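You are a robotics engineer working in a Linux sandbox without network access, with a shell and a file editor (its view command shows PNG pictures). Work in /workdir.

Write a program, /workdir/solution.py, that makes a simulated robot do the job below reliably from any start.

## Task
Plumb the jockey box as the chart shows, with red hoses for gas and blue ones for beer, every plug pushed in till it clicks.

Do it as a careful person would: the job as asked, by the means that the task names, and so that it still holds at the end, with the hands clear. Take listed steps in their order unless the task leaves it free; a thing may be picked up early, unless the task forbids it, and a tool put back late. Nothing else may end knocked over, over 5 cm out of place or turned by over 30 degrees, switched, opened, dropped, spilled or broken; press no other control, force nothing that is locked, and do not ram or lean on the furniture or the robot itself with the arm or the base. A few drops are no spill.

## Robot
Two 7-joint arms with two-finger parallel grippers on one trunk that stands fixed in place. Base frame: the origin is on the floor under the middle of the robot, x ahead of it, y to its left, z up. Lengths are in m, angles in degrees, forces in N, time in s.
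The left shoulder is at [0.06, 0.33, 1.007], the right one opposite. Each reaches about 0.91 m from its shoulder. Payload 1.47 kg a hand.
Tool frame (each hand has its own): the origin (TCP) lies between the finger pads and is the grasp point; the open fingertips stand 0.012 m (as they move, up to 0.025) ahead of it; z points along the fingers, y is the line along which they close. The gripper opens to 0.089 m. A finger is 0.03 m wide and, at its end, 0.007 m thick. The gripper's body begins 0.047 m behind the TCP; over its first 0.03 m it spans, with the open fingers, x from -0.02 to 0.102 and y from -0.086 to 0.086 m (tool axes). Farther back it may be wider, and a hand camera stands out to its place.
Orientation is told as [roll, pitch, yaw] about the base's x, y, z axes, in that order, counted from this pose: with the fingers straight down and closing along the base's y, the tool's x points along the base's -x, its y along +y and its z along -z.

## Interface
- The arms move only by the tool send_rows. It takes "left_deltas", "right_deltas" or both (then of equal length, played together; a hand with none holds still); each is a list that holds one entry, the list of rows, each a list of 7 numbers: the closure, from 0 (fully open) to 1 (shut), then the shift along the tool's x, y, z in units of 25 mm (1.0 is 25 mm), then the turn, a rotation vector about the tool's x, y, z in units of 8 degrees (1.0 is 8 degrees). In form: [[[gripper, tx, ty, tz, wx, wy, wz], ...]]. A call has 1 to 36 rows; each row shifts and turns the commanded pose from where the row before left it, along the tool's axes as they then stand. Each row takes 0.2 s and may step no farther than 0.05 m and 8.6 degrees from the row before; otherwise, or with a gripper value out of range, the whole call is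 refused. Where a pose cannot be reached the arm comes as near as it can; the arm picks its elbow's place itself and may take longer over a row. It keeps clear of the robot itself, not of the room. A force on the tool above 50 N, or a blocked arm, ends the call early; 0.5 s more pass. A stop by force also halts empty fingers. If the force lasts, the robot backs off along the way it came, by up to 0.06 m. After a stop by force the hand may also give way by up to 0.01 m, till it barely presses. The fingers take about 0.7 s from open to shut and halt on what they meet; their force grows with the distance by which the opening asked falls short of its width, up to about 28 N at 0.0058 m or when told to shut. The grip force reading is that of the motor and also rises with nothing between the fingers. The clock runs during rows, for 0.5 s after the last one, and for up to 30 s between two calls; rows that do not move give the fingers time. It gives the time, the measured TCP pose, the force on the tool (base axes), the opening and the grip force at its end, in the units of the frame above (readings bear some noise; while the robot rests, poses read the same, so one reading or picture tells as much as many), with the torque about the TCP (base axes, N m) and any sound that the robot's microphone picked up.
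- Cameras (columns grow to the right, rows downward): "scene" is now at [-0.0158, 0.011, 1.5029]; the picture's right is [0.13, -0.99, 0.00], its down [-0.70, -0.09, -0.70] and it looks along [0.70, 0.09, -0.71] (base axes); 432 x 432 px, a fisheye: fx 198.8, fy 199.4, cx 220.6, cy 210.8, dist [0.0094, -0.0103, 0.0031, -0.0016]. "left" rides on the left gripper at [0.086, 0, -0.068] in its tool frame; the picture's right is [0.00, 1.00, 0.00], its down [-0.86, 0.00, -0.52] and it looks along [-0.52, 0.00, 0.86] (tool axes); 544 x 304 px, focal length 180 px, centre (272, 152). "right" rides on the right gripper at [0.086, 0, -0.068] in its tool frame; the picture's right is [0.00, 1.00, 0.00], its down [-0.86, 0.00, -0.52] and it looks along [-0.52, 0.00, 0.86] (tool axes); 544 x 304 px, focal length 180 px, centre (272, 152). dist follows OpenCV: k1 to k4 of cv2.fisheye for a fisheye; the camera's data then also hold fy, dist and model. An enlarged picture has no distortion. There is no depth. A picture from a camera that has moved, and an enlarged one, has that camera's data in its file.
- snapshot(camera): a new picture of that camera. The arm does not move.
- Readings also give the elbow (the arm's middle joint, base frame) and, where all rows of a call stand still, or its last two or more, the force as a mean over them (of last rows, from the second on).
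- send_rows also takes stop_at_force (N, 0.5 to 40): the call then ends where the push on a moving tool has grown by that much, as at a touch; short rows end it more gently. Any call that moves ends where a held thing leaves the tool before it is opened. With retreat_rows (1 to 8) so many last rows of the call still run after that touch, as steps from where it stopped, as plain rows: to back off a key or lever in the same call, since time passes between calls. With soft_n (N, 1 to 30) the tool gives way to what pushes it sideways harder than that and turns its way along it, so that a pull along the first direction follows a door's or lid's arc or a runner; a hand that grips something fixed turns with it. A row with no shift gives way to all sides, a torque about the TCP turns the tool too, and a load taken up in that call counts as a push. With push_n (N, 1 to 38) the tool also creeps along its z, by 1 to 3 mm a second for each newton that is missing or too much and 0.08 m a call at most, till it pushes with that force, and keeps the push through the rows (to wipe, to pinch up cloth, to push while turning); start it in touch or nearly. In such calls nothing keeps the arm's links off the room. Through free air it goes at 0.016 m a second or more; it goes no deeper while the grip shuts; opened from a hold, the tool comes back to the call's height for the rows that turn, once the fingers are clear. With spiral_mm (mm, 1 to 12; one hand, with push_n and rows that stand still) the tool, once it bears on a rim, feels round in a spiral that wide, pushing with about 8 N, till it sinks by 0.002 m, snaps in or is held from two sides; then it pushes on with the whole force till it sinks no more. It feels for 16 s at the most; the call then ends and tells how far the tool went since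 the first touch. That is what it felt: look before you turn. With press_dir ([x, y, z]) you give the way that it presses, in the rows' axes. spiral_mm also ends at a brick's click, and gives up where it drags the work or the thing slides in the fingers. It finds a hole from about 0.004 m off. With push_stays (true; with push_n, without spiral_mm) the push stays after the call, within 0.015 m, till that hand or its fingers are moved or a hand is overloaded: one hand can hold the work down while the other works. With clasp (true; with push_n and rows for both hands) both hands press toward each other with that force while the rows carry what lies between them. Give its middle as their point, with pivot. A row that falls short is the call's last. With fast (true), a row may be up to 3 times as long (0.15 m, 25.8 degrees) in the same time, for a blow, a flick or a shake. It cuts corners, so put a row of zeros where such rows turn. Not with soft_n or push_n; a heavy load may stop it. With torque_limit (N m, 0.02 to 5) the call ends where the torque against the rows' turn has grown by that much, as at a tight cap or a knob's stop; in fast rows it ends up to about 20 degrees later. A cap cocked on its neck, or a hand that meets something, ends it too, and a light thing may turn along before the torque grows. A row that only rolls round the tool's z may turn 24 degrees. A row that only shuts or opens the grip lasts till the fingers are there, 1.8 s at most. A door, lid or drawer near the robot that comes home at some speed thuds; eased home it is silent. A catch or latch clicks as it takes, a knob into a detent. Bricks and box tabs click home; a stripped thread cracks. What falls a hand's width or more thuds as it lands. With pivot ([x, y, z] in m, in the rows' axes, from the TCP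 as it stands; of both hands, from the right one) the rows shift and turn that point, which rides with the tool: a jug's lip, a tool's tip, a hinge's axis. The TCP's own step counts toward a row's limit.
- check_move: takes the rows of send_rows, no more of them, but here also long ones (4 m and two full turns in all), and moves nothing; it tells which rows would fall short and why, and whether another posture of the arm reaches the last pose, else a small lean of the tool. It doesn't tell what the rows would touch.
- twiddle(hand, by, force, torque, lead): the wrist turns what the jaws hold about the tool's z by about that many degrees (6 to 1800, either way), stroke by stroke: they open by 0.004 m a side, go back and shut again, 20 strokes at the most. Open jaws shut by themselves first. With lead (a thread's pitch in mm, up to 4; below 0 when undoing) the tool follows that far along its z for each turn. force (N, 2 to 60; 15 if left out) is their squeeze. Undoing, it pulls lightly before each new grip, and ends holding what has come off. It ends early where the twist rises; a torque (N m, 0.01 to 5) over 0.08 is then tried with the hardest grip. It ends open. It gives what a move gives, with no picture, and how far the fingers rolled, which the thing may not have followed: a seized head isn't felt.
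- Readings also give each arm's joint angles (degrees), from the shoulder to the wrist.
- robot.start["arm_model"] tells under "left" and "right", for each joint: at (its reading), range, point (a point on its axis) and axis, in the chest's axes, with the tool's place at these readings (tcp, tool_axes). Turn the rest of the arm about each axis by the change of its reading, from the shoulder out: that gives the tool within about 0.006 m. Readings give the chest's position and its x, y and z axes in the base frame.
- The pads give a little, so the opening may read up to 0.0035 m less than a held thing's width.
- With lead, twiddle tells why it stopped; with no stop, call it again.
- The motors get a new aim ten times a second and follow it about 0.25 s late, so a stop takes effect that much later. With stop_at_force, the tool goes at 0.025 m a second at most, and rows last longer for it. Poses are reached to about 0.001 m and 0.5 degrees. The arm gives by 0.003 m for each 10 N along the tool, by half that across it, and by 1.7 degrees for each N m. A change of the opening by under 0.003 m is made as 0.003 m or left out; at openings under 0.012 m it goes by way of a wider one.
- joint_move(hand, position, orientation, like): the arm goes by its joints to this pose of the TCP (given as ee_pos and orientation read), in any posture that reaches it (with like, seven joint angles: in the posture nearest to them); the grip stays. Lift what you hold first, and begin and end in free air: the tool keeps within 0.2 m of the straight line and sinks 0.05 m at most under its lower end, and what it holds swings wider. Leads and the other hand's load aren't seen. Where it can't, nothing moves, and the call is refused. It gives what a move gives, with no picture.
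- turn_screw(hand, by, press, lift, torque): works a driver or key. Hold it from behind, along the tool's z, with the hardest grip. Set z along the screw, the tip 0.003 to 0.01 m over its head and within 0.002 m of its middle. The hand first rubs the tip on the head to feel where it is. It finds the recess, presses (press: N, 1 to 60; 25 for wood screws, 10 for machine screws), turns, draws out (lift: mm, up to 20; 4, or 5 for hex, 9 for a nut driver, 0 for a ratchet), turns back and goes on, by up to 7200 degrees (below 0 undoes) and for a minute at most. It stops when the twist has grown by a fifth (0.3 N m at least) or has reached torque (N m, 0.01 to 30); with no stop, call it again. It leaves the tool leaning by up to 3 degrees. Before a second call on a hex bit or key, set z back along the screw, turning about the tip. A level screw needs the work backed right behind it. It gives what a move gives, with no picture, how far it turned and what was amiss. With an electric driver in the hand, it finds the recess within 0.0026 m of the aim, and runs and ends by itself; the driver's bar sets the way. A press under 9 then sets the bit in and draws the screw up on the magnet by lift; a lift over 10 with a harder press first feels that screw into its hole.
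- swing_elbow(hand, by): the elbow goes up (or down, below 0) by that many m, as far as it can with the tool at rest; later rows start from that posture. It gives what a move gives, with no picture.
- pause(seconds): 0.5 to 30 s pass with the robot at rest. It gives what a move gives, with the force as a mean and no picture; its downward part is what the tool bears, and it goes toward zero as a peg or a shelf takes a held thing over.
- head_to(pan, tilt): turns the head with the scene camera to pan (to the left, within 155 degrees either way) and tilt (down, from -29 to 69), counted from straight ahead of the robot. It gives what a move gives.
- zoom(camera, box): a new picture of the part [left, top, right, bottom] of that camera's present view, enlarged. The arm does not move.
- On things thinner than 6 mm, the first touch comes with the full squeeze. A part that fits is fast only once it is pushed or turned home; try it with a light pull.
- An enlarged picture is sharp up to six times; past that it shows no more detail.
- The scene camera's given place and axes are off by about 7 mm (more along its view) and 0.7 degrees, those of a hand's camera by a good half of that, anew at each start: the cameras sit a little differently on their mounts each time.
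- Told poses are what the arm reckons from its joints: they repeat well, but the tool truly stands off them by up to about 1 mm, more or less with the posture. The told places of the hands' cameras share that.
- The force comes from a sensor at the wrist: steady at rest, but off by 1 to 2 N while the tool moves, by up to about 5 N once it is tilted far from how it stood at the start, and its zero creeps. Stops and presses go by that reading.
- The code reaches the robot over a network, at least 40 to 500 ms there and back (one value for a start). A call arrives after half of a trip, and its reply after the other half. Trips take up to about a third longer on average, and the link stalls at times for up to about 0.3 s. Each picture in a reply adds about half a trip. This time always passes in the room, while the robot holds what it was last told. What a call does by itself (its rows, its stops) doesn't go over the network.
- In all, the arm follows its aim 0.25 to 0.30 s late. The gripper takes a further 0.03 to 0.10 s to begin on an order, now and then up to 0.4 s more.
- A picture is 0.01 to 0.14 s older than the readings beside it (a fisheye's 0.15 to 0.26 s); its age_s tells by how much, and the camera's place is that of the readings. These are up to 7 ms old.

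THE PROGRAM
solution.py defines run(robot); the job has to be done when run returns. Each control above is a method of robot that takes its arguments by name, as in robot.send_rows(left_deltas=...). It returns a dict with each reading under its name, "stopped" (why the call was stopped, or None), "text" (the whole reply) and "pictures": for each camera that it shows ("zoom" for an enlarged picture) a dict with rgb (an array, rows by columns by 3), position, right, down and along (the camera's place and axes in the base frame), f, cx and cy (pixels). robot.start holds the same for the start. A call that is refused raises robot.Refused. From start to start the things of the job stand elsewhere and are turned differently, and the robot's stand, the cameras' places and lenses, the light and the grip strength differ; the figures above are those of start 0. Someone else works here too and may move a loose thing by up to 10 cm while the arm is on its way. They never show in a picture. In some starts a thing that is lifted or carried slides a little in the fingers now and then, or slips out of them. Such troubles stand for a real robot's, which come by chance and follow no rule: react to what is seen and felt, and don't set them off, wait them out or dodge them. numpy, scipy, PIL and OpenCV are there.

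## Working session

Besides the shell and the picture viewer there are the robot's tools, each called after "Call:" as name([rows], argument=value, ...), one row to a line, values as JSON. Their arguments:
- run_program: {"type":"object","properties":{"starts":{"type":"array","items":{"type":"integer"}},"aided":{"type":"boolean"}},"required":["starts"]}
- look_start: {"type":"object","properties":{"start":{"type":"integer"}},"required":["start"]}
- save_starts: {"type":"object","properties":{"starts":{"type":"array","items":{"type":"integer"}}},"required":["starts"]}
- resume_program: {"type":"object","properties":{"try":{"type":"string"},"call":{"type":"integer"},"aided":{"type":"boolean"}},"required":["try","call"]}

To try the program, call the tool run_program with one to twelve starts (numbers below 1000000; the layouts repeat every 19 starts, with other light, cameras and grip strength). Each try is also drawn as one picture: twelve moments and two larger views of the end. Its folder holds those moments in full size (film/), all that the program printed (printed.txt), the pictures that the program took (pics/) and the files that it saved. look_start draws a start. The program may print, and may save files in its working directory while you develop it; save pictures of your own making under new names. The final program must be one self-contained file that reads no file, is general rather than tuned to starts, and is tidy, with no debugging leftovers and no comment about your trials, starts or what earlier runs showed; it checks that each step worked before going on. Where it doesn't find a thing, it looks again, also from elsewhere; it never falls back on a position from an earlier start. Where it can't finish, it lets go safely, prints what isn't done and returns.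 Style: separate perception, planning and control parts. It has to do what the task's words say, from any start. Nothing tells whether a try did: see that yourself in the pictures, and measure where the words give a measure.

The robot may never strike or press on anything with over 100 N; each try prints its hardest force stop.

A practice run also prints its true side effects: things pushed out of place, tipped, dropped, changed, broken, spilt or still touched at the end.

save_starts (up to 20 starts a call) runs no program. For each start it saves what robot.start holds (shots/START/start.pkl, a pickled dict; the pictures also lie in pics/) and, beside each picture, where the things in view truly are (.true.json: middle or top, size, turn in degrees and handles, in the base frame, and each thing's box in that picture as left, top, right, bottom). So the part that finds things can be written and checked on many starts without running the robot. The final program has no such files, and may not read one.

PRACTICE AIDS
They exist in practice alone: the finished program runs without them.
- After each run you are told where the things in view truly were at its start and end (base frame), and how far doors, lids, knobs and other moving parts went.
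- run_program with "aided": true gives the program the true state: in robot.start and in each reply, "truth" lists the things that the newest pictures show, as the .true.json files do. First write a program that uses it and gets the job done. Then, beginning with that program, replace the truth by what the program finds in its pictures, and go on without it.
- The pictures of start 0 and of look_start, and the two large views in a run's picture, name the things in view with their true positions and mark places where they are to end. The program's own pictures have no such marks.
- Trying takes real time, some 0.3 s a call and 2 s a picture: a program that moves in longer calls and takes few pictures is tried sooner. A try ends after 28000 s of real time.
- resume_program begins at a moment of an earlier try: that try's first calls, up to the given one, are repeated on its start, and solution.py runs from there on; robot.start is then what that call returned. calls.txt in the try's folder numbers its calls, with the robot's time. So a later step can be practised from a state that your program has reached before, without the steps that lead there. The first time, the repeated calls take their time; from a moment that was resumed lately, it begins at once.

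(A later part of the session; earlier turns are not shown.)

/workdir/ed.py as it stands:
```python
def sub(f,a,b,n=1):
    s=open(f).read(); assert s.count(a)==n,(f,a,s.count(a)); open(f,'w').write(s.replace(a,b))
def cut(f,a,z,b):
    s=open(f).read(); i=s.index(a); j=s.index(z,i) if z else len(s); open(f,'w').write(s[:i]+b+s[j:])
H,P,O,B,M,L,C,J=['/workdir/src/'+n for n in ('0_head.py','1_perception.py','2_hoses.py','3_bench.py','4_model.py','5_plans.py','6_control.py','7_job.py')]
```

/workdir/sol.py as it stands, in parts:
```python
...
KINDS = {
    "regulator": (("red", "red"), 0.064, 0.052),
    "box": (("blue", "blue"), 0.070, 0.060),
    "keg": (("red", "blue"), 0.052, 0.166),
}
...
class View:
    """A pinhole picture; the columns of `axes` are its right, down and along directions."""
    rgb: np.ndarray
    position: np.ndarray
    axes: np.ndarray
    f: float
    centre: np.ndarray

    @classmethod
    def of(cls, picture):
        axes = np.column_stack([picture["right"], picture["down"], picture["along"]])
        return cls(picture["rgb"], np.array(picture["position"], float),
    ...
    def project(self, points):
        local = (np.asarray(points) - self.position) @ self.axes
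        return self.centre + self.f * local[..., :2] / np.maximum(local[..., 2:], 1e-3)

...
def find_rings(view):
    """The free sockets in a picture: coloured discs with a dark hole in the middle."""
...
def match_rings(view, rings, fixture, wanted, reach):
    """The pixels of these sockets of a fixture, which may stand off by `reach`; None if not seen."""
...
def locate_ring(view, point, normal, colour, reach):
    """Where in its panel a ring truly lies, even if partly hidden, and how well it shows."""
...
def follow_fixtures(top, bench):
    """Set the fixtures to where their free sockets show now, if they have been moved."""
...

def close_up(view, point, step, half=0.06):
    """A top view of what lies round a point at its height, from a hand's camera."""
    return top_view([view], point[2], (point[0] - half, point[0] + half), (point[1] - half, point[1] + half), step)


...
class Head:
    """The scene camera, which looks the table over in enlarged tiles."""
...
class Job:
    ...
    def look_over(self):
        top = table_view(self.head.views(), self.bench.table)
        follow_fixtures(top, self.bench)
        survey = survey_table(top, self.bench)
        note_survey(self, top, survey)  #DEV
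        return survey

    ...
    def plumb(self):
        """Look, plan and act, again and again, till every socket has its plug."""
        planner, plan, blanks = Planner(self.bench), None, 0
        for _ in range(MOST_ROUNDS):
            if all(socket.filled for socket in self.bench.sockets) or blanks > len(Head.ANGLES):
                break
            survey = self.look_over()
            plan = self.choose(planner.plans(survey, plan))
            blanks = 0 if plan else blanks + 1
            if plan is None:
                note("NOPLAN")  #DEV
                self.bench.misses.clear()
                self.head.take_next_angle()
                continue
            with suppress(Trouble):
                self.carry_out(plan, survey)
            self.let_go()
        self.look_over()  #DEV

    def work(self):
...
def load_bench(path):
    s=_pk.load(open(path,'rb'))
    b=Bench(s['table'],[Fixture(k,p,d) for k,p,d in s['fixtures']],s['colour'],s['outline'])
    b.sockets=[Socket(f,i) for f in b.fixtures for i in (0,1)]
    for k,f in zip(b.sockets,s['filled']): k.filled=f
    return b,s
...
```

```bash
cd /workdir && cat > t40.py <<'EOF'
from sol import *
import glob,multiprocessing as mp
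def one(f):
    b,s=load_bench(f); t=s['top']; top=View(cv2.imread(f.replace('state','top').replace('.pkl','.png'))[:,:,::-1].copy(),t['position'],t['axes'],t['f'],t['centre'])
    rings=find_rings(top); out=[]
    for k in b.sockets:
        d=min([np.linalg.norm(r.pixel-top.project(k.point)) for r in rings if r.colour==k.colour],default=99)
        seen=match_rings(top,rings,k.fixture,[k.index],0.008) is not None
        out.append((f,k.fixture.kind,k.filled,d,seen,locate_ring(top,k.point,k.fixture.inward,k.colour,0.004)[1]))
    return out
with mp.Pool(2) as p: R=sum(p.map(one,sorted(glob.glob('runs/0[34][089]_*/state*.pkl'))),[])
for kind in KINDS:
    for filled in (False,True):
        r=[x for x in R if x[1]==kind and x[2]==filled]
        print(kind,filled,len(r),'seen',sum(x[4] for x in r),'fit',np.percentile([x[5] for x in r],[0,1,10,50,90,99,100]).round(2))
print([x for x in R if x[2] and x[4]][:20])
EOF
time python t40.py
```

```text
regulator False 641 seen 628 fit [-0.08  0.09  0.62  0.67  0.73  0.75  0.75]
regulator True 399 seen 0 fit [-0.1  -0.04  0.13  0.15  0.16  0.17  0.17]
box False 750 seen 687 fit [0.21 0.23 0.57 0.7  0.78 0.79 0.8 ]
box True 290 seen 0 fit [-0.06  0.09  0.1   0.13  0.16  0.35  0.37]
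keg False 1435 seen 1378 fit [-0.17 -0.17  0.63  0.72  0.77  0.81  0.82]
keg True 645 seen 0 fit [-0.11 -0.08  0.1   0.17  0.19  0.19  0.41]
[]
real	0m58.898s
user	1m37.847s
sys	0m16.913s
```

```bash
cd /workdir && cat > e.py <<'EOF'
from ed import *
sub(B,'''def close_up(view''','''def check_sockets(top, bench):
    """A socket that shows open has no plug in it, whatever was heard."""
    rings = find_rings(top)
    for socket in bench.sockets:
        socket.filled &= match_rings(top, rings, socket.fixture, [socket.index], 0.008) is None


def close_up(view''')
sub(J,'''        follow_fixtures(top, self.bench)
''','''        check_sockets(top, self.bench)
        follow_fixtures(top, self.bench)
''')
sub(J,'''            if all(socket.filled for socket in self.bench.sockets) or blanks > len(Head.ANGLES):
                break
            survey = self.look_over()
''','''            survey = self.look_over()
            if all(socket.filled for socket in self.bench.sockets) or blanks > len(Head.ANGLES):
                break
''')
sub(J,'''        self.look_over()  #DEV
''','')
EOF
python e.py; for f in src/*.py; do awk -v f=$f 'length($0)>120 && !/#DEV/{print substr(f,5,1)":"NR": "$0}' $f; done
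```

```text
1:128:             if not len(core) or np.mean(core) > 0.55 * np.median(band) or np.percentile(band, 10) < 0.5 * np.median(band):
1:190:         misfit = max(np.linalg.norm(errors.mean(0)) / reach, np.linalg.norm(errors[0] - errors[-1]) / (0.004 + 0.3 * reach))
1:204:     zones = (radius < 0.0046, (radius > 0.0052) & (radius < RING_RADIUS), (radius > RING_RADIUS) & (radius < RING_RADIUS + 0.003))
1:226:         out = [0.7 * x, across[:, 2] / 0.002, (np.linalg.norm(across, axis=1) - spacings) / 0.0003, (tables - tables.mean()) / 0.002]
1:385:                            plug_arc(BODY_END, 0.00505, 85), plug_arc(FERRULE_END, 0.00505, 95), plug_arc(FERRULE_END, 0.0035, 85)])
1:386:     coloured = np.vstack([plug_arc(BODY_END, 0.0065, 70), plug_arc(FERRULE_END, 0.0025, 80), plug_arc(-0.004, 0.008, 40)])
2:51:         return np.vstack([self.path] + [end.at(run) for end in self.ends if end for run in np.arange(FERRULE_END, 0.005, 0.003)])
2:172:         return Hose(self.colour, ends, self.top.position + rays * ((heights - self.top.position[2]) / rays[:, 2])[:, None])
2:195:                    if not any(second is not None and isinstance(self.ends[first], Socket) and isinstance(self.ends[second], Socket)
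2:216:         return np.concatenate([50 * (np.linalg.norm(np.diff(nodes, axis=0), axis=1) - link), 9 * np.diff(nodes, 2, axis=0).ravel(),
2:256:     """How much a hose's looks change about this point; the upper of two runs on evenly. A plug counts as halfway between."""
2:282:     """Loose plugs, unfinished hoses and their crossings, points on the finished ones and every spot that a hose covers."""
2:313:     hidden = blank_out(top, [np.r_[keg.middle[:2], table + rise] for keg in bench.kegs for rise in (0, 0.05, 0.1)], KEG_RADIUS)
2:319:                  if plug.score > 0.76 and all(np.linalg.norm(plug.at(BODY_END / 2) - top.at_height(top.project(socket.at(-0.02)), table)) > 0.025
2:320:                                               for socket in bench.sockets if socket.filled)][:4 - len(panels) - len(done)]
2:323:         tracer = Tracer(top, table, colour, np.maximum(hidden, cv2.dilate(masks[other], np.ones((5, 5)))), panels + loose)
2:329:     return Survey(plugs, hoses, find_crossings(top, hoses), strands, np.vstack([top.at_height(spots, table + HOSE_RADIUS), strands]))
3:4:     """The table, what stands on it, the poses at which a step has come to nothing, and how often a hose has held a hand back."""
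3:29:         return sum(np.linalg.norm(miss[:3] - pose[:3]) < 0.012 and abs(miss[3] - pose[3]) < 0.4 and abs(miss[5] - pose[5]) < 0.25
3:47:         others = top.project([socket.point for socket in bench.sockets if socket.fixture is not fixture or socket.filled])
3:87:     near = (np.linalg.norm(points - points[misfits.argmin()], axis=1) < 0.007) & (np.abs(turns - turns[misfits.argmin()]) < 0.3)
4:17: ARCH = np.array([(0, 0.2, 0.055), (0.05, 0.6, 0.04), (0.25, 0.9, 0.04), (0.55, 1, 0.07), (0.8, 0.82, 0.15), (0.93, 0.4, 0.24)])
4:118:         (0, opening / 2, 0.012, 0.014), (0, opening / 2 + 0.005, -0.012, 0.015), (0, 0.038 + 0.36 * opening, -0.044, 0.016),
4:188:             + 3 * np.maximum(0.05 - room_along(points, yaws, (-0.06, -0.09, -0.12), strands[strands[:, 2] > bench.table + LOW]), 0))
4:204:     nodes = (panel.point + shares * span * left - bows * (0.27 - 0.25 * abs(span)) * back) * [1, 1, 0] + (bench.table + heights) * UP
4:211:     return np.array([np.min(side * across, where=(np.abs(along) < 0.018) & (side * across > -0.002), initial=0.05) for side in (1, -1)])
5:20: FOR_PLUG_SHIFT = [(flip, 0.17 * (not roll), roll) for flip in (0, np.pi) for roll in (0, -0.16, 0.16, -0.3, 0.3, -0.42, 0.42)]
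5:79:         ways = [way for way in ways if stretch(way[0], grasp.hand) > 0.15] or [[top, moved(grasp.hover, 0.04 * UP), grasp.hover]]
5:81:                                if way_is_clear([park_pose(grasp.hand)] + way + [grasp.pose], bench, opening=grasp.opening)), [])
5:90:     rooms, over_hoses = (finger_rooms(point, bearing(axis), things) for things in (others, others[others[:, 2] > bench.table + 0.007]))
5:100:         if overhang(point, pose[3], low_ones(survey.strands, bench), bench) < BLOCKED and clearance(pose, bench, opening)[0] > 0.004:
5:102:                         cost=8 * (openings[0] - opening) + 0.6 * abs(roll) + 0.5 * abs(lean - stances[0][1]) * (not roll) + hindered
5:103:                         + 0.1 * misses + max(stretch(point, hand) - 0.5, 0) + 0.03 * abs(SIDE[hand] * pose[3] - np.pi / 2))
5:111:     others = [other.at(run) for other in survey.plugs if other is not plug for run in np.arange(BODY_END, STEM_END, 0.003)]
5:121:     return np.vstack([survey.clutter[distances > widths[nearest]]] + [other.path for other in survey.hoses if other is not hose])
5:208:     return next((way for way in ways if is_slack([start] + way, tether) and way_is_clear([start] + way, bench, loaded=True)), None)
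5:254:     """Grasps on both plugs, fit for sockets of these kinds, and ways to lift the hose till the second hand is about at `waiting`."""
5:269:     """Where a hand keeps a hose from sweeping the table while the other hand takes its end this way to a panel; None if nowhere."""
5:281:     waiting = np.array([keg.point[0] - 0.19, panel.point[1] + SIDE[hands[1]] * min(abs(keg.point[1] - panel.point[1]) + 0.1, 0.42)])
5:287:             yield [Errand(first, lifts[0] + to_panel[:1], to_panel[1:], panel), Errand(second, lifts[1] + [held_up], to_keg, keg)]
5:293:     for (far, near), lifts in liftings(hose, hands_for(panel, bench), ("keg", panel.fixture.kind), waiting, survey, bench):
5:295:         asides = (way for way in ways_aside(far, lifts[0][-1], panel, survey, bench) if stretch(way[-1], near.hand) < 0.68)
5:349:     """The risk in raising a hose on which another lies so many times: that one may be wound round it or thrown off the table."""
5:395:         ends = {hose: sorted([line, line[:, ::-1]], key=lambda end: -end[:, 0, 1].mean()) for hose, line in lines.items()}
5:397:         self.taking = {hose: sum(taking_costs(end, hand, bench) for end, hand in zip(ends[hose], HANDS)) for hose in self.hoses}
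5:406:             self.hindered[hose, panel] = np.array([hindrance(*plugs_on(end), strands, bench) for end in ends[hose]] + [1.2 * depth])
5:411:                 + highest(weight * self.hindered[hose, arch] for arch, weight in zip((None,) + built, self.ARCH_WEIGHTS)).sum(0))
5:415:         longer = any(other.colour == panel.colour and other not in built and span_of(other, self.bench) > span_of(panel, self.bench)
5:417:         return (self.access(hose, later, built) * (1 + 0.5 * self.buried[hose]) + sum(self.burdened[hose, other] for other in later)
5:423:         for hoses, panels in itertools.product(itertools.permutations(self.hoses), itertools.permutations(self.panels, len(self.hoses))):
5:451:         tips = np.array(list(itertools.product(np.arange(0.2, 0.72, 0.015), np.arange(-0.68, 0.69, 0.02), [bench.table + BODY_RADIUS])))
5:457:         slack = (STRETCHED - fixed - 0.05 * anchored if high or anchored else np.linalg.norm(line[0] - roots, axis=1)) - spans
5:459:         lines = np.where((runs < spans)[..., None], tips + runs[..., None] * unit(roots - tips), points_along(line, reaches + runs - spans))
5:474:         lines = places[:, None, :3] + STRETCHED * np.linspace(0.5, -0.5, LINE_POINTS)[:, None] * heading(np.pi / 2 + places[:, 3:])
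5:480:         return cls(before, True, lines, lines[:, -1], 0.07 * travel.mean(1) + 0.8 * contact(lines, hose, survey)).only(travel.max(1) > 0.03)
5:520:                 + 2 * np.maximum(stretch(points, grasp.hand) - 0.58, 0) + 8 * np.maximum(0.04 + 0.5 * grasp.behind - room, 0))
5:530:     return [raised(lift, np.inf), raised(pose, STRETCHED - STEM_END + HOLD_DISTANCE - grasp.behind), raised(pose, np.inf)]
5:535:     return [moved(pose, grasp.rise * UP + 0.3 * min(grasp.behind, LONG_LEAD) * heading(pose[3] + grasp.flip)), moved(pose, 0.012 * UP)]
5:556:     return itertools.islice((way for way in ways if can_lay(grasp, [start] + way, anchor.at(FERRULE_END), survey.strands, bench)), 10)
5:561:     """A way to lay a hose down anew with one hand: how hard the job is after it, what it takes, and how far it moves each end."""
5:574:         way = ([] if self.root is None else swing(grasp, lift, self.pose, self.root, bench)) + way_down(grasp, self.pose)
5:575:         if (grasp.is_free_of(strands, bench) and has_approach(grasp, survey, bench) and way_is_clear([grasp.pose, lift], bench)
5:576:                 and keeps_off([grasp.pose, lift], strands) and can_lay(grasp, [lift] + way, tether_of(self.hose), strands, bench)):
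5:587:     """The risk in each metre by which this hose is drawn along: those on it, and more so those wound round it, come along."""
5:613:                 yield Shift(hose, grasp, poses[i], lays.roots[i] if high else None, after[i], 0.1 + efforts[i] + 0.4 * grasp.cost, moves)
5:620:         return pose_at(point + height * UP + pull * heading(yaw), grasp.pose[3] + wrap(yaw + grasp.flip - grasp.pose[3]), grasp.pose[4])
5:623:         downs = [[pose_of(grasp, 0.14, -0.008), pose_of(grasp, 0.06, -0.001), pose_of(grasp, 0.012, 0.001)] for grasp in grasps]
5:654:         return pose_at(pivot + turn(angle * hinge) @ grip, bearing(keg.back) + SIDE[hand] * np.pi / 2, 0.6, SIDE[hand] * angle)
5:659:                    [holding(angle) for angle in angles if angle > lean], pivot + (keg.points - pivot) @ turn(lean * hinge))
5:664:     unclear = [hose.path_from(end)[0] for end in hose.ends if end is None or (isinstance(end, Plug) and end.score < 0.85)]
5:665:     return next((keg for keg in bench.kegs for points, room in ((hose.path, 0.003 + 0.002 * min(bench.snags, 2)), (unclear, 0.025))
5:675:     shifts = shifts_by(hose, hose.other(stuck), survey, bench, set(HANDS) - {tipping.hand}, arc_lengths(line)[away < max(KEG_RADIUS, away.min()) + 0.02][-1])
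5:688:     """The shifts of a hose; one that hangs over the table's edge is taken by that end or, failing that, drawn away from that edge."""
5:700:     """Costs, hands and plans of the shifts that make the job easier than it is `now`, or at least move a plug that cannot be taken.
5:709:             cost = shift.after + shift.effort + (gain * (doubt + shift.grasp.behind) if gain > 0.06 else 0.5 if stuck else 1.2)
5:746:         return [(cost + 0.12 * len(self.flops) + 0.12 * self.flops.count((hose.colour, hand)), plans) for cost, hand, plans in options]
5:760:                 yield from itertools.islice(best_first(self.warily(hose, shifting_options(hose, now, survey, bench))), 20)
5:765:         """The plans for these hoses that leave the easiest job first; one for which a plan exists is easier to get at than it looks."""
5:770:                 options += [(cost, two_handed_plans(hose, panel, survey, bench)), (cost + 0.2, relay_plans(hose, panel, survey, bench))]
5:777:         """Every plan worth trying, the best first; the last ones chance pushing a finished hose aside or a pull against a keg."""
6:48:         return self.read("ee_pos"), Rotation.from_euler("xyz", self.read("orientation"), degrees=True).as_matrix() @ FINGERS_DOWN
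6:130:         self.link.order("joint_move", hand=self.name, position=tcp.tolist(), orientation=angles.tolist(), like=list(PARK_POSTURE))
7:46:             sightings += [("scene", tile, fixture, match_rings(tile, rings, fixture, [0, 1], 0.012)) for fixture in fixtures]
7:79:             way = next((way for way in ways if way_is_clear([hand.pose] + way, self.bench, 0.04) and hand.reaches(way)), None)
7:111:         yaw = min((bearing(-pull) + 2 * np.pi * turns for turns in (-1, 0, 1)), key=lambda yaw: abs(yaw - pose[3]) + 9 * (not can_face(yaw, hand.name)))
7:123:             if hand.move(*next((way for way in ways if hand.reaches(way)), ways[-1]), stop_at_force=8) or not self.link.touched:
7:207:         if plug_fit < 0.12 or not way_is_clear([start, moved(start, (START_GAP + STEM_END) * inward)], self.bench, -0.002):
7:245:         """Feel for the hole round the place where it was seen and press the plug in; unless it clicks, draw it out again."""
7:291:             self.go_back(hands, [[moved(errand.grasp.pose, 0.015 * rising(errand.grasp.pose))] + errand.lift for errand in errands])
7:298:         way = next((way for way in ways_aside(errand.grasp, hand.pose, anchor, survey, self.bench) if hand.reaches(way)), None)
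```

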